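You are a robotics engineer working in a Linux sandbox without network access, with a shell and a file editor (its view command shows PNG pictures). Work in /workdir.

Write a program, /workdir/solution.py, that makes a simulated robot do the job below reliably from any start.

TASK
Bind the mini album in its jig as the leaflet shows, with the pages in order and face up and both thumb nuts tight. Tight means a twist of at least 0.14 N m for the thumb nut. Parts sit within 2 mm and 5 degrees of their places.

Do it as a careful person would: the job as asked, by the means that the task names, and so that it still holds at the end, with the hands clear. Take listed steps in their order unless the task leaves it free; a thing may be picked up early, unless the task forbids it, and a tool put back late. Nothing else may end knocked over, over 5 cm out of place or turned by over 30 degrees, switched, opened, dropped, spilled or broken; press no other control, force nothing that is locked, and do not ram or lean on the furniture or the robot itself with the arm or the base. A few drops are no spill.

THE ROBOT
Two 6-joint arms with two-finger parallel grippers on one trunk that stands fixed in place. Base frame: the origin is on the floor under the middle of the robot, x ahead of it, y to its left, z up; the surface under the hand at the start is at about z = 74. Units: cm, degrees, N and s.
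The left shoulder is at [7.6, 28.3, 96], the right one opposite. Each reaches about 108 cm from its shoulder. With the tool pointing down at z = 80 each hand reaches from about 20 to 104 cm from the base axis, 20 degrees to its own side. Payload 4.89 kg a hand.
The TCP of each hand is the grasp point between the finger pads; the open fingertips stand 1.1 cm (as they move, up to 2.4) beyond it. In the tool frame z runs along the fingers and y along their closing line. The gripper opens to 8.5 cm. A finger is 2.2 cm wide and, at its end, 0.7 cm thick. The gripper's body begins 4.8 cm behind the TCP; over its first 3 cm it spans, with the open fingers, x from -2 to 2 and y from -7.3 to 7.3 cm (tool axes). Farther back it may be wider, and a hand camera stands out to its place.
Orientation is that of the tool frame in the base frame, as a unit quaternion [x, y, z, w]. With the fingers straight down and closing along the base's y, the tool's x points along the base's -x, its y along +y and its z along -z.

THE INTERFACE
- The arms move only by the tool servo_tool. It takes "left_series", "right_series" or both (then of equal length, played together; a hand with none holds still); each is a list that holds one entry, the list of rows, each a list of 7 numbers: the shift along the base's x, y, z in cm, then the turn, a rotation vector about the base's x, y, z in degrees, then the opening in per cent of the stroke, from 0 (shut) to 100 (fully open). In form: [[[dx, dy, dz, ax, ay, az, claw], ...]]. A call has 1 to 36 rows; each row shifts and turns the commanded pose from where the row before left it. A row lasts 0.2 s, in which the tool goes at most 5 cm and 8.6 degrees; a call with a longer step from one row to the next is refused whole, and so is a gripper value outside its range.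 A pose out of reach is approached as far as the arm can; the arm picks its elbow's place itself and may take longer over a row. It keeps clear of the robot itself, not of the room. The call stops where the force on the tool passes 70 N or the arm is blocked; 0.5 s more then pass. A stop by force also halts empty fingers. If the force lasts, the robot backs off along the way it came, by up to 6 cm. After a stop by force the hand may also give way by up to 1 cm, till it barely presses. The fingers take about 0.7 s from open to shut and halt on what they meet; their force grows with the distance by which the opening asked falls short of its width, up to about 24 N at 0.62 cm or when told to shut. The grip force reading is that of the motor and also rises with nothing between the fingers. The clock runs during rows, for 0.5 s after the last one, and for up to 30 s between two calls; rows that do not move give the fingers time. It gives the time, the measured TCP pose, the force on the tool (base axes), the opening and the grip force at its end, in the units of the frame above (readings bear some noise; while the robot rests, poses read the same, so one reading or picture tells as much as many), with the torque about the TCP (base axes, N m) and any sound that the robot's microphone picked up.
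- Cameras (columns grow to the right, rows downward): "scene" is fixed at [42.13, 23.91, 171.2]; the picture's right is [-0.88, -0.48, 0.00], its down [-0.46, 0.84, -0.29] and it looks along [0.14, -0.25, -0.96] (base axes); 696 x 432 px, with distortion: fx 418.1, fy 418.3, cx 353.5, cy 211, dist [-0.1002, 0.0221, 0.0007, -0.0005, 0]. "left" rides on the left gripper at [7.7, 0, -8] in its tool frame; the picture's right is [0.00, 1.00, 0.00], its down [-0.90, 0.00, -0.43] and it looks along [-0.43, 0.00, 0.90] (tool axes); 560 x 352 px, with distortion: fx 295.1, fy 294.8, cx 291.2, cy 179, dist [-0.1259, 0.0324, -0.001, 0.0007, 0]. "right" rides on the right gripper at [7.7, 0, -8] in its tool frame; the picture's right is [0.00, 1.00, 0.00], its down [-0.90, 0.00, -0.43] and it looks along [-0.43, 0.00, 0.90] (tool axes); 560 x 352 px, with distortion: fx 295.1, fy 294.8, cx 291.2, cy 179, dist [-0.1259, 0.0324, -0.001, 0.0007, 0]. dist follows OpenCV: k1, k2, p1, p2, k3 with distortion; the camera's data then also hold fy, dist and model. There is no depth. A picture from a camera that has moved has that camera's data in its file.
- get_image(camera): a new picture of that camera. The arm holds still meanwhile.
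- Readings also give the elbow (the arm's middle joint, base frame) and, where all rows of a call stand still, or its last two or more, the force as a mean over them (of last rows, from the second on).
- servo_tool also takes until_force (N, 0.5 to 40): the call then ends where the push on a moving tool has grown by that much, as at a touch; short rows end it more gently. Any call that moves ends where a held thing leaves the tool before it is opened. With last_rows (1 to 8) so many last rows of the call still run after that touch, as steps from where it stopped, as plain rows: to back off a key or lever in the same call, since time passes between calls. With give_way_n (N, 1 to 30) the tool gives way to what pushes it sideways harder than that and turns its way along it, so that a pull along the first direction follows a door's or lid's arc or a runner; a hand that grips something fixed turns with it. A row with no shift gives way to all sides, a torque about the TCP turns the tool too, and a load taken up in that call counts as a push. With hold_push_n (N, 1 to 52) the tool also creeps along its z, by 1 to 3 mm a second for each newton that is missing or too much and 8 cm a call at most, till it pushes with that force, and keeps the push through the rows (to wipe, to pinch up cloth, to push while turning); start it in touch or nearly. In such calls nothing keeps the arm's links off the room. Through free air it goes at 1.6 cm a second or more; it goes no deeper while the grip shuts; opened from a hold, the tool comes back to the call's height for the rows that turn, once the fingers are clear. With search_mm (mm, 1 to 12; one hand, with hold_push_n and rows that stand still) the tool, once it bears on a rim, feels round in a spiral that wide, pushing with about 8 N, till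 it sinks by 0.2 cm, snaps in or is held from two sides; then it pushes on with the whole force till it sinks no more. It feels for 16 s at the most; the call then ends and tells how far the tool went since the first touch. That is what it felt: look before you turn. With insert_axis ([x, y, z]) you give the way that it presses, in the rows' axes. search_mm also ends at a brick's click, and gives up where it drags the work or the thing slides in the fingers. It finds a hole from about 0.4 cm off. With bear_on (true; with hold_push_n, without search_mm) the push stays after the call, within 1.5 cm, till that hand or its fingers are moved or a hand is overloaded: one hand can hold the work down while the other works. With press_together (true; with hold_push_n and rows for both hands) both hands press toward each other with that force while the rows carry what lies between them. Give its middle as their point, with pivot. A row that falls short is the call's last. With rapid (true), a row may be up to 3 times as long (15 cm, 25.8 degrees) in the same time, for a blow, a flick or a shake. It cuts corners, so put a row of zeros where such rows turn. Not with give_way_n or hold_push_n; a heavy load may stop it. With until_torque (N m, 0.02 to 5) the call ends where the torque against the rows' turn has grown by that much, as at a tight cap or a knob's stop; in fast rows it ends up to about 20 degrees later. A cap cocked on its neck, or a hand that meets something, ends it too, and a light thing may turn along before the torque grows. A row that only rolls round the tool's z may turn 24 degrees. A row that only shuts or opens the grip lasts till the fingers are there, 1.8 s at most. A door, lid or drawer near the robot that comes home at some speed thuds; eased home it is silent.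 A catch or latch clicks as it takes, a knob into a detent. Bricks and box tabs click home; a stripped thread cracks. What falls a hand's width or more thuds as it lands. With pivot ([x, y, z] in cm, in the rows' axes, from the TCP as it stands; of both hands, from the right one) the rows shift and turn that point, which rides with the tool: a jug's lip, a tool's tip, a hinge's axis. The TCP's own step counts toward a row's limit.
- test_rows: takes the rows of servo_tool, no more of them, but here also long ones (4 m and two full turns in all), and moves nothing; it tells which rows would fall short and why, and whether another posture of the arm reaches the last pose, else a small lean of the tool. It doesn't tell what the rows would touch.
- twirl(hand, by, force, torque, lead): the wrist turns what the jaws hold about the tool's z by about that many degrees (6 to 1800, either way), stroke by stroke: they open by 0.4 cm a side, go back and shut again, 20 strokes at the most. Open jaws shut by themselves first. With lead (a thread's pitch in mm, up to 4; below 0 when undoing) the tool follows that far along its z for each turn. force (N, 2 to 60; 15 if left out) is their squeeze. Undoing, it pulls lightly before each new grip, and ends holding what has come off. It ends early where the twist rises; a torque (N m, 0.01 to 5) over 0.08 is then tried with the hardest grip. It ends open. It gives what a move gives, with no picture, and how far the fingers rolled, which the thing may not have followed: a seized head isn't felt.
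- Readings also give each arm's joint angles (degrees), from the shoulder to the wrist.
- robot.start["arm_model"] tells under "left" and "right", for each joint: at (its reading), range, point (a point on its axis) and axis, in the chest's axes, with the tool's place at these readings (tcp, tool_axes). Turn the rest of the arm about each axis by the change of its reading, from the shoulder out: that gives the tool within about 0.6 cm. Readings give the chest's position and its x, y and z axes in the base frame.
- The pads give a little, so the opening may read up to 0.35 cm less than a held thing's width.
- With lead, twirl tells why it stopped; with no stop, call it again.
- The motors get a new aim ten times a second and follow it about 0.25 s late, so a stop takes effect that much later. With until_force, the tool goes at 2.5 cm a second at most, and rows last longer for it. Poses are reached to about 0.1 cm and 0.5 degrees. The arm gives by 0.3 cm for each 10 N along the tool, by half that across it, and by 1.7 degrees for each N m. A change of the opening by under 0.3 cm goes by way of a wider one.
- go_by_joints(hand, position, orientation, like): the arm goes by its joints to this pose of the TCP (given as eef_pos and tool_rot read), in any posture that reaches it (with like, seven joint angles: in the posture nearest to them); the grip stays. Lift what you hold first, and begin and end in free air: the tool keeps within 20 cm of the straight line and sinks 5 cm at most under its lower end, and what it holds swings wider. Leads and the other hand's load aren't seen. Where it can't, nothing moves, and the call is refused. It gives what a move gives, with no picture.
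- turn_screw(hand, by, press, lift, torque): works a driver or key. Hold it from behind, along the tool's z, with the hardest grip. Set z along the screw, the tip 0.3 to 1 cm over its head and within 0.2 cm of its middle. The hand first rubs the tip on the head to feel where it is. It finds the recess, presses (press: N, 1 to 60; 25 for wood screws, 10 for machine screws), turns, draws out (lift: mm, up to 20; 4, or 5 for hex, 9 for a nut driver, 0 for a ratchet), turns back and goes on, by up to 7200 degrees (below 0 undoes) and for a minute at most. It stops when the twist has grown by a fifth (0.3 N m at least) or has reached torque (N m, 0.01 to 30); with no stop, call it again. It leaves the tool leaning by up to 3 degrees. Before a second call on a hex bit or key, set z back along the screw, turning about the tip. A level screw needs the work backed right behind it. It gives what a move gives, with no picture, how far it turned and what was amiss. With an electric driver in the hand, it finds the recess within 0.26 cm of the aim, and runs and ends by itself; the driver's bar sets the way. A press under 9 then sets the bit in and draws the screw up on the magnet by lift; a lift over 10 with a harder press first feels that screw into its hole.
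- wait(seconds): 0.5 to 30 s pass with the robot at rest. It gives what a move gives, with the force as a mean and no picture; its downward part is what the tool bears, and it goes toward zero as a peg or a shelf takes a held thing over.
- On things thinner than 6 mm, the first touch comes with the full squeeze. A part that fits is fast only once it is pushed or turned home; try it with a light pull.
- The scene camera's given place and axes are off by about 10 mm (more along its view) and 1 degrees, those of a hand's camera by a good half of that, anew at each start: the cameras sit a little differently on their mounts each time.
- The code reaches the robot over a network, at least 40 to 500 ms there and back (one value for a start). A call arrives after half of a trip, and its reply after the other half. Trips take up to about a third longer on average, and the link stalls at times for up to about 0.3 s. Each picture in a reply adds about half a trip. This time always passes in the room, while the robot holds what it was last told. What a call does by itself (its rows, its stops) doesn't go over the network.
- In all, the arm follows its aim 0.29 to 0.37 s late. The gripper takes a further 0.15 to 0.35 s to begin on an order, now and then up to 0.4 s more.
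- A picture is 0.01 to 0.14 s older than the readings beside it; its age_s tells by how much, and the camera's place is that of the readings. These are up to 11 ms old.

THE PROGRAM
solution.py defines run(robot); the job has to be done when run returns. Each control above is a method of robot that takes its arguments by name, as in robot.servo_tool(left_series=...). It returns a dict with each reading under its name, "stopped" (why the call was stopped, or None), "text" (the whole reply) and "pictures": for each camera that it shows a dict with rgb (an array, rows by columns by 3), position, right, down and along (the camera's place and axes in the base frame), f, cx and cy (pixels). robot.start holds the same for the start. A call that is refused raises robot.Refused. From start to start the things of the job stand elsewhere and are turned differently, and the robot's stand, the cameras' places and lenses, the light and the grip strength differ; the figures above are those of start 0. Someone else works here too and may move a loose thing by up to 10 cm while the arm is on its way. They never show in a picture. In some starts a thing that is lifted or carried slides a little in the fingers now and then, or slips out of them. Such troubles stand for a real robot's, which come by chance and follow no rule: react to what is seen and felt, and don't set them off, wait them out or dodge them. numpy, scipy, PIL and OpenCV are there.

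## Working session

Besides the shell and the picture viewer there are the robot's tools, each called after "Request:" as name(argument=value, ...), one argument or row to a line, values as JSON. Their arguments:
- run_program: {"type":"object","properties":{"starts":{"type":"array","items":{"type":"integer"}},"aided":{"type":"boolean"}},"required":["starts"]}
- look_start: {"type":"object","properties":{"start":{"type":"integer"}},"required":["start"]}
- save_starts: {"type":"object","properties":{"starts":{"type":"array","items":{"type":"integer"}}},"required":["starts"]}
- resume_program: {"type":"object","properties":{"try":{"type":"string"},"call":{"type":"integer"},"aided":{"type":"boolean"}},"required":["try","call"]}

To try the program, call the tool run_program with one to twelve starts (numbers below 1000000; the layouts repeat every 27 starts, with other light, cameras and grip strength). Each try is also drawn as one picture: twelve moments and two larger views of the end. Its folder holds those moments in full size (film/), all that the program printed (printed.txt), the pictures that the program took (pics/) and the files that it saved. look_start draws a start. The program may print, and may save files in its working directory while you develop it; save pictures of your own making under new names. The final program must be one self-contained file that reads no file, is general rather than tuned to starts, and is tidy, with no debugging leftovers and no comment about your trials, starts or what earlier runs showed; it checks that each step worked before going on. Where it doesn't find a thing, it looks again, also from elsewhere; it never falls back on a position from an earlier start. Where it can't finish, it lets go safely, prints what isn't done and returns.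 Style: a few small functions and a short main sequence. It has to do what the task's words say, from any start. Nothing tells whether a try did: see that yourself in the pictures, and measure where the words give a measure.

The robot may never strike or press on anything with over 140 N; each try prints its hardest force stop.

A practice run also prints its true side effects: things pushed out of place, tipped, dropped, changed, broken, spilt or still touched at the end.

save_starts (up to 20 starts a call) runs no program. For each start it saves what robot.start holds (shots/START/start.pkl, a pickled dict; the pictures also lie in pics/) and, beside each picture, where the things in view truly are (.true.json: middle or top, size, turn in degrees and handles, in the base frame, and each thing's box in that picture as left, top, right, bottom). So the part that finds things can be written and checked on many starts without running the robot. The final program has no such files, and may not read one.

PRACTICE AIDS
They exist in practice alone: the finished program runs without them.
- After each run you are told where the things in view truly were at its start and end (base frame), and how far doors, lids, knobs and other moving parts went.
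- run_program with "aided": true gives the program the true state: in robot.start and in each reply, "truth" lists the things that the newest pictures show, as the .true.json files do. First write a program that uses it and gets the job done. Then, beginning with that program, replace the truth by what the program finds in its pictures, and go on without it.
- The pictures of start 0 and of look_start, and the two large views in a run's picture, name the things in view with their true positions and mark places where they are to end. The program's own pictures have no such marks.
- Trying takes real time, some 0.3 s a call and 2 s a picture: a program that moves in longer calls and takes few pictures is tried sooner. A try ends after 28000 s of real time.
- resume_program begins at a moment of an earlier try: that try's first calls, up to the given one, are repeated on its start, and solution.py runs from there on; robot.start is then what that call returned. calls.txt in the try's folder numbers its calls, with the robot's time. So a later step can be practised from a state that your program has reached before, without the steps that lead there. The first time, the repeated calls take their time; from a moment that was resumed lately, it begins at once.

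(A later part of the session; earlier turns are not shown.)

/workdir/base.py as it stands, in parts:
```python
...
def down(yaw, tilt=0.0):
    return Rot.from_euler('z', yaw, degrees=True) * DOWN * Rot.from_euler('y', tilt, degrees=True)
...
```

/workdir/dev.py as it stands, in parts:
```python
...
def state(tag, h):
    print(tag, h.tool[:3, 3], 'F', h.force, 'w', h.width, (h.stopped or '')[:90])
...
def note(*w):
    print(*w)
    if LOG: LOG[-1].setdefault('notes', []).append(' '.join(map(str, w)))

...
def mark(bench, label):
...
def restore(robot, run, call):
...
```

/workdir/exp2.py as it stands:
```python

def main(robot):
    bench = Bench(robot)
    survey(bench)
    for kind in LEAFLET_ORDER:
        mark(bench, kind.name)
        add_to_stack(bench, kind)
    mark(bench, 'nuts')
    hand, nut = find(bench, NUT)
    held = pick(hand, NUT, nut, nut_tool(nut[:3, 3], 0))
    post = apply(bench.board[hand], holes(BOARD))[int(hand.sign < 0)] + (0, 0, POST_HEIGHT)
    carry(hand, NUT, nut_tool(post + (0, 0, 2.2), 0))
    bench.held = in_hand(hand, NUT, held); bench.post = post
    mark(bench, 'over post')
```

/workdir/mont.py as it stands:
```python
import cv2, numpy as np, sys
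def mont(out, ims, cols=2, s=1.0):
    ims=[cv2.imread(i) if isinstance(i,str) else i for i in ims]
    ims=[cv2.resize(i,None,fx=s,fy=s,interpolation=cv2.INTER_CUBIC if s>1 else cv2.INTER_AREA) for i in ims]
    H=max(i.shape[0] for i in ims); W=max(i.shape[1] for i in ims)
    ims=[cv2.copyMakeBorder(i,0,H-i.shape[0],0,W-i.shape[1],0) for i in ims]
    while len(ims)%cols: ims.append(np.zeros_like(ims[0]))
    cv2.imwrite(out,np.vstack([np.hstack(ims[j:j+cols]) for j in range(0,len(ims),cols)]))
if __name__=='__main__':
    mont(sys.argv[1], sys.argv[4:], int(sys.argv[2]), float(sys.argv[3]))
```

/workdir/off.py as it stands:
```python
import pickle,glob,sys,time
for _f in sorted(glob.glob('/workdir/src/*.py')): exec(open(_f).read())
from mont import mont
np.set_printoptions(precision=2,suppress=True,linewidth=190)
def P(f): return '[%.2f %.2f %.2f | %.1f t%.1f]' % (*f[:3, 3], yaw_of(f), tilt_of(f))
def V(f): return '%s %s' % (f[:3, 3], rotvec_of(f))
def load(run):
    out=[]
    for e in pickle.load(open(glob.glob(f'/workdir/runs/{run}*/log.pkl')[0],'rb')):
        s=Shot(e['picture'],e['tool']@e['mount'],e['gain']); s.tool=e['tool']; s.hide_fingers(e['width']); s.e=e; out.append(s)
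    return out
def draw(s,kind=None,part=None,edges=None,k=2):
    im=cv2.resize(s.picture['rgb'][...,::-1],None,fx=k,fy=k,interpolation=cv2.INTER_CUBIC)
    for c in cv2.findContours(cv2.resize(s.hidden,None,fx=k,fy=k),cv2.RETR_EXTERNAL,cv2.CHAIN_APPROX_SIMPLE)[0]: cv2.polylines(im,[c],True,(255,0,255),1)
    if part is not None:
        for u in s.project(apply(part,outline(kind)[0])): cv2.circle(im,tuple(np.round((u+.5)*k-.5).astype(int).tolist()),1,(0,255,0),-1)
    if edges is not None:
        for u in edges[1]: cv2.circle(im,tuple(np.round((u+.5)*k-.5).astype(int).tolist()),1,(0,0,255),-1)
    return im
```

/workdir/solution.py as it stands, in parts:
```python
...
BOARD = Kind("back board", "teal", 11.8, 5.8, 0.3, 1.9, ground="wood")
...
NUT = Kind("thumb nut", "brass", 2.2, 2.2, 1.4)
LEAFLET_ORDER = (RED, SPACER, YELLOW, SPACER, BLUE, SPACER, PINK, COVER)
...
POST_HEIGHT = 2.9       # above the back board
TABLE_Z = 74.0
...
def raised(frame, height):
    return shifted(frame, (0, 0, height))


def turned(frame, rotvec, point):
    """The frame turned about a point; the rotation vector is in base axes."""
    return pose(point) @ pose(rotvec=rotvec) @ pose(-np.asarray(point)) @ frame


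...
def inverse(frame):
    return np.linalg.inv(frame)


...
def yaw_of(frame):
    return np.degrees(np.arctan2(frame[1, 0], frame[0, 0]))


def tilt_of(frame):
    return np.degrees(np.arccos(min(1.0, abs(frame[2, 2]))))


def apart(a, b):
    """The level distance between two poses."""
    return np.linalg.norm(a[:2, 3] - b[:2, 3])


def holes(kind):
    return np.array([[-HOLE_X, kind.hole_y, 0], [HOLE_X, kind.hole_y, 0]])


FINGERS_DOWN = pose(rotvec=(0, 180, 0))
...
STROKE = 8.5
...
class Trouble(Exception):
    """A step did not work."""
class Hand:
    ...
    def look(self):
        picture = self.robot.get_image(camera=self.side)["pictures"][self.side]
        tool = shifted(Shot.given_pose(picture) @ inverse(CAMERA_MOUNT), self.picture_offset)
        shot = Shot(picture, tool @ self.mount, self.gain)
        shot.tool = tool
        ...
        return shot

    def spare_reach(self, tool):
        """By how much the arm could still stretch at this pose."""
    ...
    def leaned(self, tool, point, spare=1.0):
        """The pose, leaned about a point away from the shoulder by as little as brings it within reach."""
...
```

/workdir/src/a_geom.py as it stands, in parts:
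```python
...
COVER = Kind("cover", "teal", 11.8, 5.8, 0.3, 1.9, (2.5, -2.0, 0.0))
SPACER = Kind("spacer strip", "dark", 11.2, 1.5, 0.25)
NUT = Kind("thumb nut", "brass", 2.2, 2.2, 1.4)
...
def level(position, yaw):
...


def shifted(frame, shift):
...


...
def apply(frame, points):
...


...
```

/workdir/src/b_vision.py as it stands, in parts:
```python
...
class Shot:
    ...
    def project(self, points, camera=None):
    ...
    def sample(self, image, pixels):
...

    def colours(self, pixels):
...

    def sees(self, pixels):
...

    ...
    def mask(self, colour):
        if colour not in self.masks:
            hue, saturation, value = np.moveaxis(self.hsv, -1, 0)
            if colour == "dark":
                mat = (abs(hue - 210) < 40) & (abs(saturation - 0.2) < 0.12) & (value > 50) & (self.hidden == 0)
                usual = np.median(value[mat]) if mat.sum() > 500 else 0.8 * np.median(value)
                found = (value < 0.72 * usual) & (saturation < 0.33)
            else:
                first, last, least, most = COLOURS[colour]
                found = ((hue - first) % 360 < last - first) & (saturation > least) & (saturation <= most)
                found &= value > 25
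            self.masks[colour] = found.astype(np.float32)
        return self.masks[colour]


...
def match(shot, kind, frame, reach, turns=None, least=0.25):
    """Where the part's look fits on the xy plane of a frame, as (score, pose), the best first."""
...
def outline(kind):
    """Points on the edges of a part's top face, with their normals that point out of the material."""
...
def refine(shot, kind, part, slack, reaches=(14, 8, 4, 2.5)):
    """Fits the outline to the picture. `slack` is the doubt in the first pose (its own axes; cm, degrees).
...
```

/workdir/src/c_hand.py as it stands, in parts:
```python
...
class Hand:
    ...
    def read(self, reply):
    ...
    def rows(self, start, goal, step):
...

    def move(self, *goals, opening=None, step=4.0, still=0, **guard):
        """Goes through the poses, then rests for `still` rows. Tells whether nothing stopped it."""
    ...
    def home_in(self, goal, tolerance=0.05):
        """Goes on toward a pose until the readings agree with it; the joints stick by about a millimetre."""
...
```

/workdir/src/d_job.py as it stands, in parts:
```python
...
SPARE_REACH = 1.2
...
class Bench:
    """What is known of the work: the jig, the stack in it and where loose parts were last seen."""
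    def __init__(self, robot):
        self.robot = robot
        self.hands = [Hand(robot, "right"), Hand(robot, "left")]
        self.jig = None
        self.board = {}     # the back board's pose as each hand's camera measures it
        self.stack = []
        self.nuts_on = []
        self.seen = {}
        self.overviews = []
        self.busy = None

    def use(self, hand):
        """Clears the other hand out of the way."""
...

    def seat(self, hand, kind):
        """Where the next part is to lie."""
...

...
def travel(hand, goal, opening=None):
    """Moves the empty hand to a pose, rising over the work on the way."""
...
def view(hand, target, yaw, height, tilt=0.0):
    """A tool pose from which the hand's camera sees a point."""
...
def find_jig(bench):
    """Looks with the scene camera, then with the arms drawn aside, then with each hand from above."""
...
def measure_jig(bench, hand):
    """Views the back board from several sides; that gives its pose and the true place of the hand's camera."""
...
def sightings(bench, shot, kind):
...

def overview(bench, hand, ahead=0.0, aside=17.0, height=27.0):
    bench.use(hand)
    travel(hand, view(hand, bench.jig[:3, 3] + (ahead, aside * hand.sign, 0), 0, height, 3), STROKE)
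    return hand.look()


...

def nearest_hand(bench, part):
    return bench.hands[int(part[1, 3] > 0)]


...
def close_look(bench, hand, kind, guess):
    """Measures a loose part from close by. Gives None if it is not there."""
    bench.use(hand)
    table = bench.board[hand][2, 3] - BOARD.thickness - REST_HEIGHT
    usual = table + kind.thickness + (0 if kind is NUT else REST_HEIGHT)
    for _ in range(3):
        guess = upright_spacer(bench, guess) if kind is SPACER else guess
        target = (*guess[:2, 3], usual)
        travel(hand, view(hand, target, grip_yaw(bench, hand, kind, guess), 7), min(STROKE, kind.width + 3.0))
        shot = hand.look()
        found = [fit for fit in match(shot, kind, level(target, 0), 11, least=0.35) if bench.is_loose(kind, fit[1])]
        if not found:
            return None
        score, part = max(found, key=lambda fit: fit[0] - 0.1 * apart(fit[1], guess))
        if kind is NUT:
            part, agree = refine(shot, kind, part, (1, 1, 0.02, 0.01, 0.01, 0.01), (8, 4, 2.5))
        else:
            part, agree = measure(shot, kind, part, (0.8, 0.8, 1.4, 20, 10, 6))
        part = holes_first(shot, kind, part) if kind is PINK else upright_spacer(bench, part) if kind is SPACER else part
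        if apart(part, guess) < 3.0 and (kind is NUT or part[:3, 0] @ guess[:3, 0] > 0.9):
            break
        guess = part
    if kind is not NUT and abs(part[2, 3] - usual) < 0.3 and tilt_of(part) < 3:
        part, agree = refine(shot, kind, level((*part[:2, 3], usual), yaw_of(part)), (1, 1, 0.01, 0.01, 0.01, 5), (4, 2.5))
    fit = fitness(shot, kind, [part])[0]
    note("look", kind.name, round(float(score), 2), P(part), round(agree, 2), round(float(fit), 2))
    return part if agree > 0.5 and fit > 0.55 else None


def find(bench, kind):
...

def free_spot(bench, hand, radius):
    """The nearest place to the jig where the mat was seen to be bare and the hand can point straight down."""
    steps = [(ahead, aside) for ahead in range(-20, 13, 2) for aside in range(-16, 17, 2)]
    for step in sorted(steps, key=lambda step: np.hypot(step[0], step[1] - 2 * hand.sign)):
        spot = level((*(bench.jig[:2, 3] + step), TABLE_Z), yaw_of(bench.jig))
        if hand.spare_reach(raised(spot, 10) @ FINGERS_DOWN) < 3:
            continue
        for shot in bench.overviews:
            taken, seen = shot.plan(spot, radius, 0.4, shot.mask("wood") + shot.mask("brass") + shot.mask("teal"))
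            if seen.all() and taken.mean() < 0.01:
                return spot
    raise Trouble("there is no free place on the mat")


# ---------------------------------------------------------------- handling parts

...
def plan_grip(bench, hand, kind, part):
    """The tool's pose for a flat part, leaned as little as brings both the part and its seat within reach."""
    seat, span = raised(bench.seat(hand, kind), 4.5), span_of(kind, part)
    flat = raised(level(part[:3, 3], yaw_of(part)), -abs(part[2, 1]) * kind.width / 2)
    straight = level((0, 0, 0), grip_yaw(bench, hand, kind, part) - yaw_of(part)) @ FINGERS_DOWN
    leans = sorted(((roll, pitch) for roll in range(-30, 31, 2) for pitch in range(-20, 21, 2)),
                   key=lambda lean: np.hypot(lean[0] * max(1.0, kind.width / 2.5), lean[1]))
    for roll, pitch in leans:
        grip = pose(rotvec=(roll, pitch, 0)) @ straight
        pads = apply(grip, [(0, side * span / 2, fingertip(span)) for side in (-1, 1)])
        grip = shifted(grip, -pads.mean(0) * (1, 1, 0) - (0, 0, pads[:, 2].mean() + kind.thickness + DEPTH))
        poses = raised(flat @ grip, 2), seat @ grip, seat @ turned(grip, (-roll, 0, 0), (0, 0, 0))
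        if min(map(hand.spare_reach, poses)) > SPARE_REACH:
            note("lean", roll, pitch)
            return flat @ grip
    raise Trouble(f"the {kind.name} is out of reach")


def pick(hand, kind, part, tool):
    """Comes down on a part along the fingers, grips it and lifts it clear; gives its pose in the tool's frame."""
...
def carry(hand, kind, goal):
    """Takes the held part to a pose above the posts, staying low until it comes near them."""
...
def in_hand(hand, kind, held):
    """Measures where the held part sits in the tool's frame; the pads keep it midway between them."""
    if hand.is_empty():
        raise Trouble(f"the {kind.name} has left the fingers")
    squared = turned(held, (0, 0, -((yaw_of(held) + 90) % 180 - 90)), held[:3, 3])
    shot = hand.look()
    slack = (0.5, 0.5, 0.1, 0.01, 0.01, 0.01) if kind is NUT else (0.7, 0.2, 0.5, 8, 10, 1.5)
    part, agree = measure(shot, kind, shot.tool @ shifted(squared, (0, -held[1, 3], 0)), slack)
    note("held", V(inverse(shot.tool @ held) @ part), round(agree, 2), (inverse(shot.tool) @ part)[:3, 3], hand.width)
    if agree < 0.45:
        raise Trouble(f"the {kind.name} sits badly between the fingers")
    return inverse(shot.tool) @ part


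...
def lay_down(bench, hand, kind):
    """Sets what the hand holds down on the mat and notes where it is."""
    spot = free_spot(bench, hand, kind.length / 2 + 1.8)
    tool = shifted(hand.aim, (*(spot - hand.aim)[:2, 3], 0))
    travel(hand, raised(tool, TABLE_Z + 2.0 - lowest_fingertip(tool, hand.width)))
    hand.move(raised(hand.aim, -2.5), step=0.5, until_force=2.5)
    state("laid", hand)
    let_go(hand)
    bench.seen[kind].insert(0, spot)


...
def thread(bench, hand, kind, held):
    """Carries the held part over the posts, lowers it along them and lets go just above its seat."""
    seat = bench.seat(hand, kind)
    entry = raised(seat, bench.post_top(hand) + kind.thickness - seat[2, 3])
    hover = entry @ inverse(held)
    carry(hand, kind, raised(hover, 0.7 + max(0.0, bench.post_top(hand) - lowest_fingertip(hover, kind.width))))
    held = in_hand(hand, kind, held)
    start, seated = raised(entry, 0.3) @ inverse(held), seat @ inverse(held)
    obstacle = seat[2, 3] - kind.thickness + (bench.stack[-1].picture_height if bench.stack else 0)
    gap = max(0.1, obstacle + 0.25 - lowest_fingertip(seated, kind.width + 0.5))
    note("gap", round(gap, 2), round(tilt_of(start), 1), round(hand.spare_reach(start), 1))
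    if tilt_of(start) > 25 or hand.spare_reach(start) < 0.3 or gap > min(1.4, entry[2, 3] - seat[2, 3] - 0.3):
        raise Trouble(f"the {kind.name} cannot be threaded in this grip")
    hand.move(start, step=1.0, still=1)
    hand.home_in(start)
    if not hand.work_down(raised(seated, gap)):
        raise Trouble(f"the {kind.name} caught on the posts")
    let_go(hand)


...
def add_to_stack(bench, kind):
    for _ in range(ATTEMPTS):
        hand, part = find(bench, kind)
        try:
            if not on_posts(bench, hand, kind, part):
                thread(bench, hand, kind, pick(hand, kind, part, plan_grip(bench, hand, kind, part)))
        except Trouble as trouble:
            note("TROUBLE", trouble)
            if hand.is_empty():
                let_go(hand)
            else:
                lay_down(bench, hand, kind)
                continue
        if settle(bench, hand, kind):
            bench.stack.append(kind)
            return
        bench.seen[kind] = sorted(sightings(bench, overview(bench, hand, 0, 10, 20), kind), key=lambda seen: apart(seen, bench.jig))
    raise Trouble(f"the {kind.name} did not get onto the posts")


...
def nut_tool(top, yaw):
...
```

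```bash
cd /workdir; grep -v '^above\|^grip' runs/014_start26/printed.txt | cut -c1-120 | head -70
```

```text
mount left [ 0.12  0.34 -0.33] [-0.24  0.47 -0.45] [86.09 2.99 75.45 | -89.9 t0.0] 0.12
mount right [-0.32 -0.25 -0.34] [ 0.06  0.06 -0.9 ] [86.09 2.98 75.44 | -90.0 t0.0] 0.14
red page [80.34 -23.02 75.40 | -90.0 t0.0]
spacer strip [86.34 12.24 75.40 | 0.0 t0.0] [97.59 -23.27 75.40 | 90.0 t0.0] [97.59 -20.51 75.40 | 90.0 t0.0] [97.84 25.
yellow page [90.59 26.24 75.40 | -100.0 t0.0]
blue page
pink page [82.34 27.99 75.40 | 80.0 t0.0]
cover [89.09 -23.02 75.40 | -90.0 t0.0]
thumb nut [76.59 -5.27 75.40 | 0.0 t0.0]
MARK 39 red page
look red page 0.94 [80.10 -22.91 75.35 | -90.6 t0.0] 0.94 1.0
lean 0 6
carried [86.31  2.59 81.21] F [ 0.6 -0.5  0. ] w 5.2 
held [0.06 0.04 0.05] [-0.03  0.32 -0.06] 0.86 [-0.15 -0.01  1.33] 5.2
gap 0.77 5.5 1.7
work_down -0.02 [86.15  2.72 77.71] F [0.1 0.2 0.2] w 5.2 
stack [-0.02  0.02  0.08] [-0.71  0.49 -0.29] 0.92 0.96
MARK 59 spacer strip
look spacer strip 0.48 [87.09 11.92 73.80 | -0.6 t45.4] 0.57 0.88
lean 0 0
SHORT .001]
right_force: [0.0, 0.6, 0.2]
right_wrist_torque: [0.03, 0.01, 0.03]
right_width: 8.29
right_grasp_force: 0.2
right_joint angles: [-9.2, -0.9, 0.0, 117.3, 116.4, 90.0, -9.2]
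right_elbow: [5.52, -41.12, 138.51]
left joints allow a turn about the tool's z of: [180.0, -160.0]
chest position: [-0.08, 0.01, 96.01]
chest axes: [[1.0, 0.0001, 0.0008], [-0.0001, 1.0, -0.0001], [-0.0008, 0.0001, 1.0]]
touch [87.37 13.02 76.16] F [-3.9  2.2  5.1] w 2.65 stopped in row 2 (left hand): the force on the tool changed by as mu
TROUBLE the grip on the spacer strip failed
stack [-0.18  0.94  0.62] [-84.    -2.07  -2.84] 0.77 0.07
look spacer strip 0.93 [97.68 24.93 75.40 | -100.5 t0.0] 0.96 0.96
lean 6 0
carried [87.87  3.1  81.54] F [-0.1  0.5  0.2] w 1.47 
held [-0.02 -0.05  0.01] [ 0.95 -0.46  0.12] 0.92 [-0.01  0.02  1.69] 1.47
gap 1.1 5.2 3.5
work_down 0.63 [87.82  2.92 79.31] F [-0.1 -0.3  0.4] w 1.47 stopped in row 7 (left hand): the force on the tool changed
work_down -0.06 [87.81  3.03 78.62] F [-0.1 -0.8 -0.5] w 1.47 
stack [-0.01 -0.01  0.22] [ 0.37  1.6  -0.24] 0.71 0.77
MARK 94 yellow page
look yellow page 0.94 [90.49 26.21 75.35 | -100.5 t0.0] 0.98 0.94
lean 0 0
carried [86.18  3.06 80.8 ] F [-0.2 -0.4 -0.7] w 5.19 
held [-0.08 -0.07  0.06] [ 0.61 -0.36  0.37] 0.82 [-0.02 -0.    1.35] 5.19
gap 0.69 1.0 2.7
work_down 0.87 [86.15  2.95 79.01] F [0.  1.  1.2] w 5.19 stopped in row 8 (left hand): the force on the tool changed by
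work_down 0.12 [86.12  3.06 78.26] F [ 2.2 -1.8  0.7] w 5.19 
stack [-0.06  0.02  0.19] [0.75 0.16 0.04] 0.96 0.94
MARK 111 spacer strip
look spacer strip 0.96 [97.63 -23.12 75.40 | -90.6 t0.0] 0.92 0.97
lean 8 12
touch [ 97.24 -23.5   77.16] F [ 0.4  0.5 -0.4] w 2.76 stopped in row 4 (right hand): the force on the tool changed by a
carried [87.38  2.54 81.69] F [ 0.2  0.5 -0.5] w 1.5 
held [ 0.13 -0.12  0.19] [-3.96  0.04 -1.42] 0.73 [ 0.07 -0.04  1.64] 1.5
gap 1.53 17.1 5.9
TROUBLE the spacer strip cannot be threaded in this grip
Traceback (most recent call last):
  File "solution.py", line 930, in add_to_stack
    thread(bench, hand, kind, pick(hand, kind, part, plan_grip(bench, hand, kind, part)))
    ~~~~~~^^^^^^^^^^^^^^^^^^^^^^^^^^^^^^^^^^^^^^^^^^^^^^^^^^^^^^^^^^^^^^^^^^^^^^^^^^^^^^^
  File "solution.py", line 876, in thread
    raise Trouble(f"the {kind.name} cannot be threaded in this grip")
<run_path>.Trouble: the spacer strip cannot be threaded in this grip

During handling of the above exception, another exception occurred:

Traceback (most recent call last):
  File "solution.py", line 1012, in run
```

```bash
cd /workdir && cat > /tmp/a.py <<'E'
exec(open('off.py').read())
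import pickle
T=pickle.load(open('truth.pkl','rb'))
for run,k in (('014_start26',26),('011_start0',0),('012_start8',8),('006_start23',23)):
  for s in [t for t in load(run) if t.e['who']=='overview'][:2]:
    for sc,p in match(s,SPACER,level((75,0,75.4),0),42,least=0.3):
        if not (50<p[0,3]<108 and abs(p[1,3])<40): continue
        pts=apply(p,[(x,y,0) for x in np.linspace(-5,5,15) for y in(-.4,0,.4)]); px=s.project(pts); px=px[s.sees(px)]
        c=np.median(s.colours(px),0)
        print(run,s.e['side'],round(float(sc),2),P(p),c.round(),round(float(c[2]/c[0]),2))
print(T[0].keys())
E
python3 /tmp/a.py
```

```text
014_start26 left 0.77 [97.75 25.75 75.40 | 80.0 t0.0] [63. 62. 62.] 0.99
014_start26 left 0.59 [103.00 -22.75 75.40 | 90.0 t0.0] [69. 67. 66.] 0.96
014_start26 left 0.58 [86.50 12.25 75.40 | 0.0 t0.0] [79. 80. 87.] 1.1
014_start26 left 0.46 [97.75 -20.50 75.40 | 90.0 t0.0] [71. 69. 69.] 0.97
014_start26 left 0.36 [89.25 -15.50 75.40 | 0.0 t0.0] [85. 81. 84.] 0.98
014_start26 right 0.89 [97.50 -23.25 75.40 | 90.0 t0.0] [65. 63. 65.] 1.01
014_start26 right 0.85 [103.00 -23.25 75.40 | 90.0 t0.0] [62. 61. 61.] 0.99
014_start26 right 0.55 [97.50 24.00 75.40 | 80.0 t0.0] [59. 58. 60.] 1.0
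011_start0 left 0.95 [75.50 15.75 75.40 | 75.0 t0.0] [50. 50. 51.] 1.01
011_start0 left 0.64 [66.25 7.25 75.40 | 0.0 t0.0] [60. 63. 69.] 1.15
011_start0 left 0.58 [77.00 -19.00 75.40 | 95.0 t0.0] [46. 44. 44.] 0.94
011_start0 left 0.54 [62.75 -13.75 75.40 | 10.0 t0.0] [56. 59. 61.] 1.08
011_start0 left 0.47 [71.50 -17.75 75.40 | 95.0 t0.0] [48. 47. 47.] 0.98
011_start0 right 0.88 [72.00 -20.50 75.40 | 95.0 t0.0] [59. 57. 57.] 0.97
011_start0 right 0.86 [77.25 -20.00 75.40 | 95.0 t0.0] [58. 55. 54.] 0.93
012_start8 left 0.6 [94.75 -18.00 75.40 | 105.0 t0.0] [58. 57. 57.] 0.99
012_start8 left 0.56 [89.50 -18.75 75.40 | 100.0 t0.0] [57. 57. 57.] 0.99
012_start8 left 0.5 [92.75 24.75 75.40 | 100.0 t0.0] [48. 47. 47.] 1.0
012_start8 right 0.91 [89.75 -19.75 75.40 | 100.0 t0.0] [44. 43. 43.] 0.98
012_start8 right 0.8 [95.00 -19.25 75.40 | 100.0 t0.0] [39. 38. 38.] 0.97
006_start23 left 0.63 [99.50 29.00 75.40 | 75.0 t0.0] [56. 55. 55.] 0.99
006_start23 left 0.49 [86.50 17.25 75.40 | 0.0 t0.0] [74. 83. 90.] 1.21
006_start23 right 0.95 [96.75 -20.25 75.40 | 90.0 t0.0] [57. 56. 56.] 1.0
006_start23 right 0.51 [102.25 -17.75 75.40 | 90.0 t0.0] [56. 54. 54.] 0.97
006_start23 right 0.35 [99.50 27.25 75.40 | 70.0 t0.0] [53. 52. 51.] 0.96
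dict_keys(['blue', 'pink', 'yellow', 'red', 'cover', 'back', 'spacer', 'nut', 'rest'])
```

```bash
cd /workdir && python3 - <<'E'
p='src/b_vision.py'; s=open(p).read()
s=s.replace('''                found = (value < 0.72 * usual) & (saturation < 0.33)
''','''                shaded_mat = (abs(hue - 220) < 50) & (saturation > 0.11)
                found = (value < 0.72 * usual) & (saturation < 0.33) & ~shaded_mat
''')
open(p,'w').write(s)
p='src/d_job.py'; s=open(p).read()
a=s.index('def overview('); b=s.index('def nearest_hand(')
s=s[:a]+'''def overview(bench, hand, ahead, aside, height):
    bench.use(hand)
    travel(hand, view(hand, bench.jig[:3, 3] + (ahead, aside * hand.sign, 0), 0, height), STROKE)
    return hand.look()


def guesses(bench, kind):
    """Places to look for a part: where it was last seen, then what new pictures from several places show."""
    while bench.seen[kind]:
        yield bench.seen[kind].pop(0)
    first = bench.busy or bench.hands[0]
    for place in ((-10, 14, 24), (5, 14, 20), (8, 2, 14), (8, 26, 14), (-12, 26, 14), (-14, 2, 14)):
        for hand in sorted(bench.hands, key=lambda hand: hand is not first):
            yield from sightings(bench, overview(bench, hand, *place), kind)


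def survey(bench):
    """Measures the jig with both hands and notes where the loose parts lie."""
    bench.jig = find_jig(bench)
    for hand in bench.hands[::-1]:
        measure_jig(bench, hand)
        for place in ((5, 17, 20), (-11, 14, 24)):
            bench.overviews.append(overview(bench, hand, *place))
            for kind, known in bench.seen.items():
                if len(known) < (LEAFLET_ORDER + (NUT, NUT)).count(kind) or kind in (SPACER, NUT):
                    known += [part for part in sightings(bench, bench.overviews[-1], kind)
                              if part[1, 3] * hand.sign > -8 and all(apart(part, other) > 3 for other in known)]
    bench.seen[SPACER].sort(key=lambda part: -part[0, 3])
    for kind, known in bench.seen.items():
        note(kind.name, *map(P, known))


'''+s[b:]
s=s.replace("        self.seen = {}\n","        self.seen = {kind: [] for kind in (*LEAFLET_ORDER, NUT)}\n")
s=s.replace("    return part if agree > 0.5 and fit > 0.55 else None","""    above_table = apply(part, outline(kind)[0])[:, 2].min() > table - 0.2
    return part if agree > (0.7 if kind is SPACER else 0.5) and fit > 0.55 and above_table else None""")
a=s.index('def free_spot('); b=s.index('# ---------------------------------------------------------------- handling')
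s=s[:a]+'''def free_spot(bench, hand, kind):
    """The nearest place to the jig where the mat was seen to be bare and the hand can point straight down."""
    room = [(x, y, 0) for x in np.linspace(-1, 1, 25) * (kind.length / 2 + 2) for y in np.linspace(-1, 1, 17) * (kind.width / 2 + 2)]
    steps = [(ahead, aside) for ahead in range(-22, 13, 2) for aside in range(-30, 31, 2)]
    for step in sorted(steps, key=lambda step: np.hypot(step[0], step[1] - 2 * hand.sign)):
        spot = level((*(bench.jig[:2, 3] + step), TABLE_Z), yaw_of(bench.jig))
        bare, taken = False, False
        for shot in bench.overviews:
            pixels = shot.project(apply(spot, room))
            bare |= shot.sees(pixels)
            taken |= shot.sees(pixels) & (shot.sample(shot.hsv[..., 0], pixels) < 170)
        if bare.all() and taken.mean() < 0.01 and hand.spare_reach(raised(spot, 10) @ FINGERS_DOWN) > 3:
            return spot
    raise Trouble("there is no free place on the mat")


'''+s[b:]
s=s.replace("spot = free_spot(bench, hand, kind.length / 2 + 1.8)","spot = free_spot(bench, hand, kind)")
s=s.replace('''        poses = raised(flat @ grip, 2), seat @ grip, seat @ turned(grip, (-roll, 0, 0), (0, 0, 0))
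        if min(map(hand.spare_reach, poses)) > SPARE_REACH:''','''        if min(hand.spare_reach(raised(flat @ grip, 2)), hand.spare_reach(seat @ grip)) > SPARE_REACH:''')
s=s.replace("else (0.7, 0.2, 0.5, 8, 10, 1.5)","else (0.7, 0.2, 0.5, 1.5 * kind.width, 10, 1.5)")
s=s.replace('''    start, seated = raised(entry, 0.3) @ inverse(held), seat @ inverse(held)
''','''    start = hand.leaned(raised(entry, 0.3) @ inverse(held), apply(entry, (0, kind.hole_y, 0.3)), 0.6)
    seated = raised(start, seat[2, 3] - entry[2, 3] - 0.3)
''')
s=s.replace("obstacle + 0.25 - lowest","obstacle + 0.15 - lowest")
s=s.replace("if tilt_of(start) > 25 or hand.spare_reach(start) < 0.3 or gap > min(1.4, entry[2, 3] - seat[2, 3] - 0.3):","if tilt_of(start) > 28 or tilt_of(start @ held) > 6 or gap > entry[2, 3] - seat[2, 3] - 0.35:")
s=s.replace("overview(bench, hand, 0, 10, 20)","overview(bench, hand, -5, 10, 20)")
open(p,'w').write(s)
open('exp2.py','w').write('''
def main(robot):
    if RESUME: bench = restore(robot, *RESUME)
    else:
        bench = Bench(robot)
        survey(bench)
    for kind in LEAFLET_ORDER[len(bench.stack):]:
        mark(bench, kind.name)
        add_to_stack(bench, kind)
    mark(bench, 'nuts')
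    hand, nut = find(bench, NUT)
    held = pick(hand, NUT, nut, nut_tool(nut[:3, 3], 0))
    post = apply(bench.board[hand], holes(BOARD))[int(hand.sign < 0)] + (0, 0, POST_HEIGHT)
    carry(hand, NUT, nut_tool(post + (0, 0, 2.2), 0))
    bench.held = in_hand(hand, NUT, held); bench.post = post
    mark(bench, 'over post')
''')
open('build.sh','w').write('''#!/bin/bash
# usage: build.sh expfile [run call]
cd /workdir
if [ -n "$2" ]; then R="RESUME = ('$2', $3)"; else R="RESUME = None"; fi
(cat src/*.py dev.py; echo "$R"; cat $1) > solution.py
python3 -c "exec(open('solution.py').read())" && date
''')
E
chmod +x build.sh; cat > /tmp/a.py <<'E'
exec(open('off.py').read())
for run,k in (('014_start26',26),('011_start0',0),('012_start8',8),('006_start23',23)):
  L=load(run)
  ov=[t for t in L if t.e['who']=='overview'][:2]
  for s in ov:
    print(run,s.e['side'],[(round(float(sc),2),p[:2,3].round().tolist()) for sc,p in match(s,SPACER,level((75,0,75.4),0),42,least=0.3) if (50<p[0,3]<108 and abs(p[1,3])<40)])
  s=ov[0]; print(np.percentile(s.hsv[...,0][(s.hsv[...,1]<.3)&(s.hidden==0)],[1,10,30,50,90]))
E
python3 /tmp/a.py; ./build.sh exp2.py 014_start26 111
```

```text
014_start26 left [(0.83, [98.0, 26.0]), (0.59, [103.0, -23.0]), (0.45, [98.0, -21.0])]
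014_start26 right [(0.89, [98.0, -23.0]), (0.85, [103.0, -23.0]), (0.55, [98.0, 24.0])]
[ 31.48  36.43  40.67 208.51 211.29]
011_start0 left [(0.95, [76.0, 16.0]), (0.58, [77.0, -19.0]), (0.46, [72.0, -18.0])]
011_start0 right [(0.88, [72.0, -20.0]), (0.86, [77.0, -20.0])]
[ 23.81  37.33 207.21 209.14 212.26]
012_start8 left [(0.6, [95.0, -18.0]), (0.56, [90.0, -19.0]), (0.5, [93.0, 25.0])]
012_start8 right [(0.91, [90.0, -20.0]), (0.82, [95.0, -19.0])]
[ 23.77  37.34 207.89 209.74 212.59]
006_start23 left [(0.81, [100.0, 30.0])]
006_start23 right [(0.95, [97.0, -20.0]), (0.47, [102.0, -18.0]), (0.35, [100.0, 27.0])]
[ 28.92  37.33 206.98 209.53 212.02]
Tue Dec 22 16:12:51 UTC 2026
```

Request:
resume_program(
  try="014_start26",
  call=111,
)

```text
start 26: the program ran to its end; ended at 346 s after 109 calls; force stops 0; side effects: al nut0 is still touched; picture: runs/015_start26/film.png
truly, at the start (base frame, cm): album page middle [80.1, -22.9, 75.4], turned -91.0 degrees; spacer strip middle [97.7, 24.9, 75.3], turned -101.0 degrees; album page middle [90.5, 26.3, 75.4], turned -101.0 degrees; spacer strip middle [97.6, -23.1, 75.3], turned -91.0 degrees; album page middle [74.0, 29.4, 75.4], turned -101.0 degrees; spacer strip middle [102.9, -23.2, 75.3], turned -91.0 degrees; album page middle [82.3, 27.8, 75.3], turned -101.0 degrees; album cover middle [89.1, -23.0, 75.3], turned -91.0 degrees; thumb nut middle [76.3, -5.3, 74.7], turned -129.0 degrees; thumb nut middle [71.2, -0.6, 74.7], turned -32.0 degrees; ribbed rest middle [85.1, 27.3, 74.6], turned -101.0 degrees; album back board middle [86.1, 3.0, 76.8], turned -90.0 degrees
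truly, at the end (base frame, cm): album page middle [86.2, 3.0, 75.7], turned -90.0 degrees; album page middle [86.2, 3.0, 77.1], turned -90.0 degrees; album cover middle [86.1, 3.0, 77.4], turned -90.0 degrees; thumb nut middle [87.9, -0.7, 79.9], turned -130.0 degrees; thumb nut middle [71.2, -0.6, 74.7], turned -32.0 degrees; album back board middle [86.1, 3.0, 76.8], turned -90.0 degrees; ribbed rest middle [91.1, -23.1, 74.6], turned -91.0 degrees; ribbed rest middle [85.1, 27.3, 74.6], turned -101.0 degrees; leaflet middle [120.9, -2.8, 87.1], turned -93.0 degrees

lean 0 0
above [-0.    0.01  0.02] [73.98 29.32 78.4 ] F [ 0.8 -0.2 -0.6] w 6.51 
grip [74.08 29.29 76.76] F [-0.14  0.15  0.17] w 5.21 
carried [86.24  2.9  81.11] F [-2.   1.  -0.6] w 5.21 
held [-0.08  0.1   0.04] [-0.02 -0.24  0.45] 0.88 [0.09 0.01 1.37] 5.21
gap 0.52 0.3 3.0
work_down 0.55 [86.25  2.8  78.99] F [0.6 0.3 0.3] w 5.21 stopped in row 8 (left hand): the force on the tool changed by as much as was asked; the c
work_down 0.03 [86.19  2.89 78.47] F [ 0.   0.8 -0.1] w 5.21 
stack [-0.01  0.03  0.24] [ 0.43  0.26 -0.32] 0.88 0.88
MARK 153 spacer strip
look spacer strip 0.95 [102.94 -23.18 75.40 | -90.6 t0.0] 0.93 0.97
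lean 16 8
above [ 0.03  0.01 -0.04] [101.86 -23.71  78.56] F [-0.5  0.1  0.1] w 2.8 
touch [102.23 -23.43  77.32] F [ 0.6 -0.7  1. ] w 2.8 stopped in row 4 (right hand): the force on the tool changed by as much as was asked; the 
grip [102.24 -23.43  77.34] F [-0.09 -0.06  0.41] w 1.51 
carried [87.16  2.77 81.89] F [-0.1  0.7 -0.9] w 1.51 
held [-0.02 -0.09 -0.03] [-0.35  0.77 -1.07] 0.74 [ 0.   -0.04  2.08] 1.51
gap 1.06 17.8 6.6
work_down -0.04 [87.34  2.71 79.78] F [ 0.1 -0.1  1. ] w 1.51 
stack [ 0.09 -0.04  0.15] [-0.71  0.2   0.11] 0.75 0.87
MARK 172 pink page
look pink page 0.92 [82.22 27.73 75.35 | -100.6 t0.0] 0.98 0.95
lean 0 0
above [ 0.05  0.04 -0.02] [82.27 27.77 78.36] F [-0.1  0.3 -0.7] w 6.57 
grip [82.28 27.71 76.82] F [-0.09 -0.02 -0.07] w 5.21 
carried [86.06  2.84 81.13] F [ 0.  -0.7  0.8] w 5.21 
held [-0.11  0.06  0.06] [-0.13 -0.33  0.14] 0.92 [0.12 0.   1.4 ] 5.21
gap 0.48 0.4 3.0
work_down -0.03 [86.21  2.94 78.86] F [-1.2  0.1 -0.6] w 5.21 
stack [-0.08  0.02  0.29] [ 0.59  0.19 -0.34] 0.93 0.94
MARK 195 cover
look cover 0.91 [89.12 -23.06 75.44 | -90.6 t0.0] 1.0 0.92
lean 2 2
above [-0.02  0.14 -0.09] [ 88.98 -23.05  78.25] F [ 0.2 -0.4  0.7] w 7.14 
grip [ 88.97 -23.13  76.59] F [-0.04 -0.03  0.36] w 5.8 
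carried [85.81  2.89 80.87] F [-0.3 -0.7 -0.7] w 5.8 
held [ 0.01 -0.1   0.02] [-0.05  0.29  0.57] 0.94 [-0.01 -0.01  1.13] 5.8
gap 0.69 2.8 1.7
work_down -0.05 [86.07  2.87 79.06] F [-0.9  0.6  0.2] w 5.8 
stack [0.01 0.03 0.15] [-0.33  0.41 -0.01] 0.86 0.9
MARK 211 nuts
look thumb nut 0.94 [76.24 -5.37 75.34 | 0.0 t0.0] 0.92 1.0
above [-0.   -0.05 -0.01] [76.24 -5.42 79.5 ] F [0.3 0.2 0.7] w 3.51 
grip [76.27 -5.3  76.69] F [ 0.01 -0.09  0.02] w 2.15 
carried [87.87 -0.7  81.9 ] F [-0.6  0.2  0.3] w 2.15 
held [ 0.01  0.07 -0.03] [-0.    0.   -0.34] 0.71 [ 0.02 -0.01  1.38] 2.15
MARK 220 over post
```

```bash
cd /workdir && tail -2 runs/015_start26/calls.txt; sed -i 's/"dark", 11.2, 1.5, 0.25)/"dark", 11.2, 1.5, 0.3)/' src/a_geom.py; cat > exp4.py <<'E'
def extra(r):
    return [l for l in r['text'].split('\n') if not l.startswith(('left', 'chest', 'right_', 't:', 'right joints'))]
def main(robot):
    bench = restore(robot, *RESUME)
    hand = bench.busy; post = bench.post; held = bench.held
    def nutz(): return (hand.tool @ held)[:3, 3] - (0, 0, 1.4) - post
    start = shifted(hand.aim, -nutz() + (0, 0, 0.3)); start = shifted(hand.tool, -nutz() + (0, 0, 0.3))
    hand.move(start, still=1); hand.home_in(start)
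    state('start %s' % nutz(), hand)
    hand.move(raised(hand.aim, -1.2), step=0.15, until_force=3)
    state('touch %s' % nutz(), hand)
    hand.look()
    r = hand.read(robot.servo_tool(right_series=[hand.rows(hand.aim, hand.aim, 1) * 3], hold_push_n=6, search_mm=2)); hand.aim = hand.tool
    state('search %s' % nutz(), hand); print(extra(r))
    hand.look()
    for i in range(3):
        r = hand.read(robot.twirl(hand='right', by=360, force=15, torque=0.2, lead=1.0)); hand.aim = hand.tool; hand.opening = hand.width
        state('twirl %s yaw %.0f t %.1f' % (nutz(), yaw_of(hand.tool @ FINGERS_DOWN), r['t']), hand); print(extra(r), r['right_wrist_torque'])
        s = hand.look()
        p, a = refine(s, NUT, level(post + (0, 0, 1.0), 0), (0.05, 0.05, 0.6, .01, .01, .01), (12, 8, 4, 2.5)); print('nut top', P(p), a)
    mark(bench, 'end')
E
./build.sh exp4.py 015_start26 220
```

```text
219 345.7 s servo_tool
220 345.8 s get_image
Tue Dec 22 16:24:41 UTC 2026
```

Request:
resume_program(
  try="015_start26",
  call=220,
)

```text
start 26: the program ran to its end; ended at 450 s after 12 calls; force stops 0; side effects: none; picture: runs/016_start26/film.png
truly, at the start (base frame, cm): album page middle [80.1, -22.9, 75.4], turned -91.0 degrees; spacer strip middle [97.7, 24.9, 75.3], turned -101.0 degrees; album page middle [90.5, 26.3, 75.4], turned -101.0 degrees; spacer strip middle [97.6, -23.1, 75.3], turned -91.0 degrees; album page middle [74.0, 29.4, 75.4], turned -101.0 degrees; spacer strip middle [102.9, -23.2, 75.3], turned -91.0 degrees; album page middle [82.3, 27.8, 75.3], turned -101.0 degrees; album cover middle [89.1, -23.0, 75.3], turned -91.0 degrees; thumb nut middle [76.3, -5.3, 74.7], turned -129.0 degrees; thumb nut middle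 [71.2, -0.6, 74.7], turned -32.0 degrees; ribbed rest middle [85.1, 27.3, 74.6], turned -101.0 degrees; album back board middle [86.1, 3.0, 76.8], turned -90.0 degrees
truly, at the end (base frame, cm): album page middle [86.2, 3.0, 75.7], turned -91.0 degrees; album page middle [86.2, 3.0, 76.2], turned -90.0 degrees; album cover middle [86.1, 3.0, 77.4], turned -90.0 degrees; thumb nut middle [88.0, -0.8, 78.5], turned -133.0 degrees; thumb nut middle [71.2, -0.6, 74.7], turned -32.0 degrees; album back board middle [86.1, 3.0, 76.8], turned -90.0 degrees; ribbed rest middle [91.1, -23.1, 74.6], turned -91.0 degrees; ribbed rest middle [85.1, 27.3, 74.6], turned -101.0 degrees; leaflet middle [120.9, -2.8, 87.1], turned -93.0 degrees
start [0.01 0.   0.23] [88.02 -0.81 81.35] F [-0.1  0.7 -0.9] w 2.18 
touch [ 0.04  0.09 -0.11] [88.05 -0.72 81.01] F [-0.2  0.4  0.9] w 2.18 stopped in row 5 (right hand): the force on the tool changed by as much as was asked; the 
search [-0.04  0.03 -0.49] [87.97 -0.76 80.63] F [-0.21 -0.66  5.2 ] w 2.18 stopped in row 3 (right hand): it sank and bears again, or is held from two sides; the com
['right hand out of reach, approached as far as the arm can: row 3 (row 3: the arm is stretched; short by 0.0 cm and 0.0 degrees)', 'the right tool went since the first touch: [-0.11, -0.03, -0.39]', 'stopped in row 3 (right hand): it sank and bears again, or is held from two sides; the commanded pose is now the measured one']
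twirl [-0.05 -0.01 -0.53] yaw -2 t 390.2 [87.95 -0.8  80.59] F [ 0.02  0.09 -0.05] w 3.26 
['fingers rolled: 360.0', 'strokes: 4'] [0.01, 0.0, 0.03]
nut top [87.95 -0.83 79.13 | -0.0 t0.0] 0.9583333333333334
twirl [-0.06  0.01 -0.53] yaw -2 t 419.9 [87.96 -0.77 80.59] F [0.22 0.13 0.08] w 3.26 
['fingers rolled: 360.0', 'strokes: 4'] [0.0, -0.01, 0.03]
nut top [87.98 -0.84 79.02 | -0.0 t0.0] 0.7916666666666666
twirl [-0.1 -0.  -0.4] yaw -2 t 449.5 [87.92 -0.78 80.72] F [0.   0.02 0.24] w 3.26 
['fingers rolled: 360.0', 'strokes: 4'] [0.04, -0.04, 0.01]
nut top [87.98 -0.87 78.97 | -0.0 t0.0] 0.75
MARK 232 end
```

```bash
cd /workdir && cat > exp4.py <<'E'
def extra(r):
    return [l for l in r['text'].split('\n') if not l.startswith(('left', 'chest', 'right_', 't:', 'right joints'))]
def main(robot):
    bench = restore(robot, *RESUME)
    hand = bench.busy; post = bench.post; held = bench.held
    def nutz(): return (hand.tool @ held)[:3, 3] - (0, 0, 1.4) - post
    start = shifted(hand.tool, -nutz() + (0, 0, 0.3))
    hand.move(start, still=1); hand.home_in(start)
    hand.move(raised(hand.aim, -1.2), step=0.15, until_force=3)
    state('touch %s' % nutz(), hand)
    r = hand.read(robot.servo_tool(right_series=[hand.rows(hand.aim, hand.aim, 1) * 3], hold_push_n=6, search_mm=2)); hand.aim = hand.tool
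    state('search %s' % nutz(), hand)
    for i in range(4):
        r = hand.read(robot.twirl(hand='right', by=1800, force=15, torque=0.2, lead=0.8)); hand.aim = hand.tool; hand.opening = hand.width
        state('twirl %s yaw %.0f t %.1f' % (nutz(), yaw_of(hand.tool @ FINGERS_DOWN), r['t']), hand); print(extra(r), r['right_wrist_torque'], {k: v for k, v in r.items() if not k.startswith(('left', 'chest', 'right_', 'text', 'right joints'))})
        s = hand.look()
        p, a = refine(s, NUT, level(post + (0, 0, 0.8), 0), (0.05, 0.05, 0.6, .01, .01, .01), (12, 8, 4, 2.5)); print('nut top', P(p), a)
        if r['fingers rolled'] < 1500: break
    mark(bench, 'end')
E
./build.sh exp4.py 015_start26 220
```

```text
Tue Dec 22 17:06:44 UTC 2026
```

Request:
resume_program(
  try="015_start26",
  call=220,
)

```text
start 26: the program ran to its end; ended at 423 s after 6 calls; force stops 0; side effects: none; picture: runs/017_start26/film.png
truly, at the start (base frame, cm): album page middle [80.1, -22.9, 75.4], turned -91.0 degrees; spacer strip middle [97.7, 24.9, 75.3], turned -101.0 degrees; album page middle [90.5, 26.3, 75.4], turned -101.0 degrees; spacer strip middle [97.6, -23.1, 75.3], turned -91.0 degrees; album page middle [74.0, 29.4, 75.4], turned -101.0 degrees; spacer strip middle [102.9, -23.2, 75.3], turned -91.0 degrees; album page middle [82.3, 27.8, 75.3], turned -101.0 degrees; album cover middle [89.1, -23.0, 75.3], turned -91.0 degrees; thumb nut middle [76.3, -5.3, 74.7], turned -129.0 degrees; thumb nut middle [71.2, -0.6, 74.7], turned -32.0 degrees; ribbed rest middle [85.1, 27.3, 74.6], turned -101.0 degrees; album back board middle [86.1, 3.0, 76.8], turned -90.0 degrees
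truly, at the end (base frame, cm): album page middle [86.2, 3.0, 75.7], turned -91.0 degrees; album page middle [86.3, 3.0, 76.2], turned -90.0 degrees; spacer strip middle [88.1, 3.0, 76.4], turned -90.0 degrees; album page middle [86.2, 3.0, 76.7], turned -90.0 degrees; album cover middle [86.2, 3.0, 77.4], turned -90.0 degrees; thumb nut middle [88.0, -0.8, 78.5], turned -79.0 degrees; thumb nut middle [71.2, -0.6, 74.7], turned -32.0 degrees; album back board middle [86.1, 3.0, 76.8], turned -90.0 degrees; ribbed rest middle [91.1, -23.1, 74.6], turned -91.0 degrees; ribbed rest middle [85.1, 27.3, 74.6], turned -101.0 degrees; leaflet middle [120.9, -2.8, 87.1], turned -93.0 degrees
touch [ 0.07  0.07 -0.03] [88.08 -0.74 81.09] F [0.3 0.3 1.3] w 2.15 stopped in row 5 (right hand): the force on the tool changed by as much as was asked; the 
search [-0.14 -0.1  -0.4 ] [87.87 -0.92 80.72] F [ 0.3  -0.5   5.14] w 2.15 stopped in row 3 (right hand): it sank and bears again, or is held from two sides; the com
twirl [ 0.06  0.08 -0.38] yaw -131 t 423.1 [88.03 -0.76 80.74] F [ 0.04 -0.04 -0.24] w 3.23 
['fingers rolled: 1030.0', 'strokes: 7'] [-0.01, 0.01, -0.03] {'stopped': None, 't': 423.1, 'fingers rolled': 1030.0, 'strokes': 7, 'pictures': {}}
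nut top [88.00 -0.82 78.99 | 0.0 t0.0] 0.6666666666666666
MARK 226 end
```

```bash
ls /workdir/runs | tail -3
```

```text
015_start26
016_start26
017_start26
```

```bash
cd /workdir && sed -i "s/        if r\['fingers rolled'\] < 1500: break/        if r['stopped'] or len(extra(r)) > 2: break/" exp4.py && ./build.sh exp4.py 015_start26 220
```

```text
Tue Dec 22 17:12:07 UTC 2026
```

Request:
resume_program(
  try="015_start26",
  call=220,
)

```text
start 26: the program ran to its end; ended at 522 s after 10 calls; force stops 0; side effects: none; picture: runs/018_start26/film.png
truly, at the start (base frame, cm): album page middle [80.1, -22.9, 75.4], turned -91.0 degrees; spacer strip middle [97.7, 24.9, 75.3], turned -101.0 degrees; album page middle [90.5, 26.3, 75.4], turned -101.0 degrees; spacer strip middle [97.6, -23.1, 75.3], turned -91.0 degrees; album page middle [74.0, 29.4, 75.4], turned -101.0 degrees; spacer strip middle [102.9, -23.2, 75.3], turned -91.0 degrees; album page middle [82.3, 27.8, 75.3], turned -101.0 degrees; album cover middle [89.1, -23.0, 75.3], turned -91.0 degrees; thumb nut middle [76.3, -5.3, 74.7], turned -129.0 degrees; thumb nut middle [71.2, -0.6, 74.7], turned -32.0 degrees; ribbed rest middle [85.1, 27.3, 74.6], turned -101.0 degrees; album back board middle [86.1, 3.0, 76.8], turned -90.0 degrees
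truly, at the end (base frame, cm): album cover middle [86.1, 3.0, 77.4], turned -90.0 degrees; thumb nut middle [88.0, -0.8, 78.2], turned -151.0 degrees; thumb nut middle [71.2, -0.6, 74.7], turned -32.0 degrees; album back board middle [86.1, 3.0, 76.8], turned -90.0 degrees; ribbed rest middle [91.1, -23.1, 74.6], turned -91.0 degrees; ribbed rest middle [85.1, 27.3, 74.6], turned -101.0 degrees; leaflet middle [120.9, -2.8, 87.1], turned -93.0 degrees
touch [ 0.08  0.07 -0.03] [88.09 -0.74 81.09] F [0.4 0.3 1.2] w 2.15 stopped in row 5 (right hand): the force on the tool changed by as much as was asked; the 
search [-0.14 -0.11 -0.39] [87.87 -0.93 80.73] F [ 0.53 -0.22  5.13] w 2.15 stopped in row 3 (right hand): it sank and bears again, or is held from two sides; the com
twirl [ 0.03 -0.01 -0.54] yaw -130 t 422.9 [87.99 -0.83 80.58] F [-0.06  0.02 -0.25] w 3.23 
['fingers rolled: 1030.0', 'strokes: 7'] [-0.01, 0.01, -0.03] {'stopped': None, 't': 422.9, 'fingers rolled': 1030.0, 'strokes': 7, 'pictures': {}}
nut top [88.02 -0.84 79.00 | -0.0 t0.0] 0.625
twirl [-0.06  0.01 -0.46] yaw -130 t 485.3 [87.93 -0.81 80.66] F [ 0.1  -0.07 -0.22] w 3.23 
['fingers rolled: 900.0', 'strokes: 6'] [0.01, 0.01, 0.01] {'stopped': None, 't': 485.3, 'fingers rolled': 900.0, 'strokes': 6, 'pictures': {}}
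nut top [87.97 -0.80 78.76 | 0.0 t0.0] 0.6666666666666666
twirl [-0.05 -0.06 -0.48] yaw 29 t 521.9 [87.95 -0.85 80.64] F [ 0.26  0.1  -0.08] w 3.27 the twist at the wrist rose to the torque asked for
['fingers rolled: 227.0', 'strokes: 4', 'stopped: the twist at the wrist rose to the torque asked for'] [-0.02, -0.01, 0.01] {'stopped': 'the twist at the wrist rose to the torque asked for', 't': 521.9, 'fingers rolled': 227.0, 'strokes': 4, 'pictures': {}}
nut top [87.98 -0.85 78.77 | -0.0 t0.0] 0.875
MARK 230 end
```

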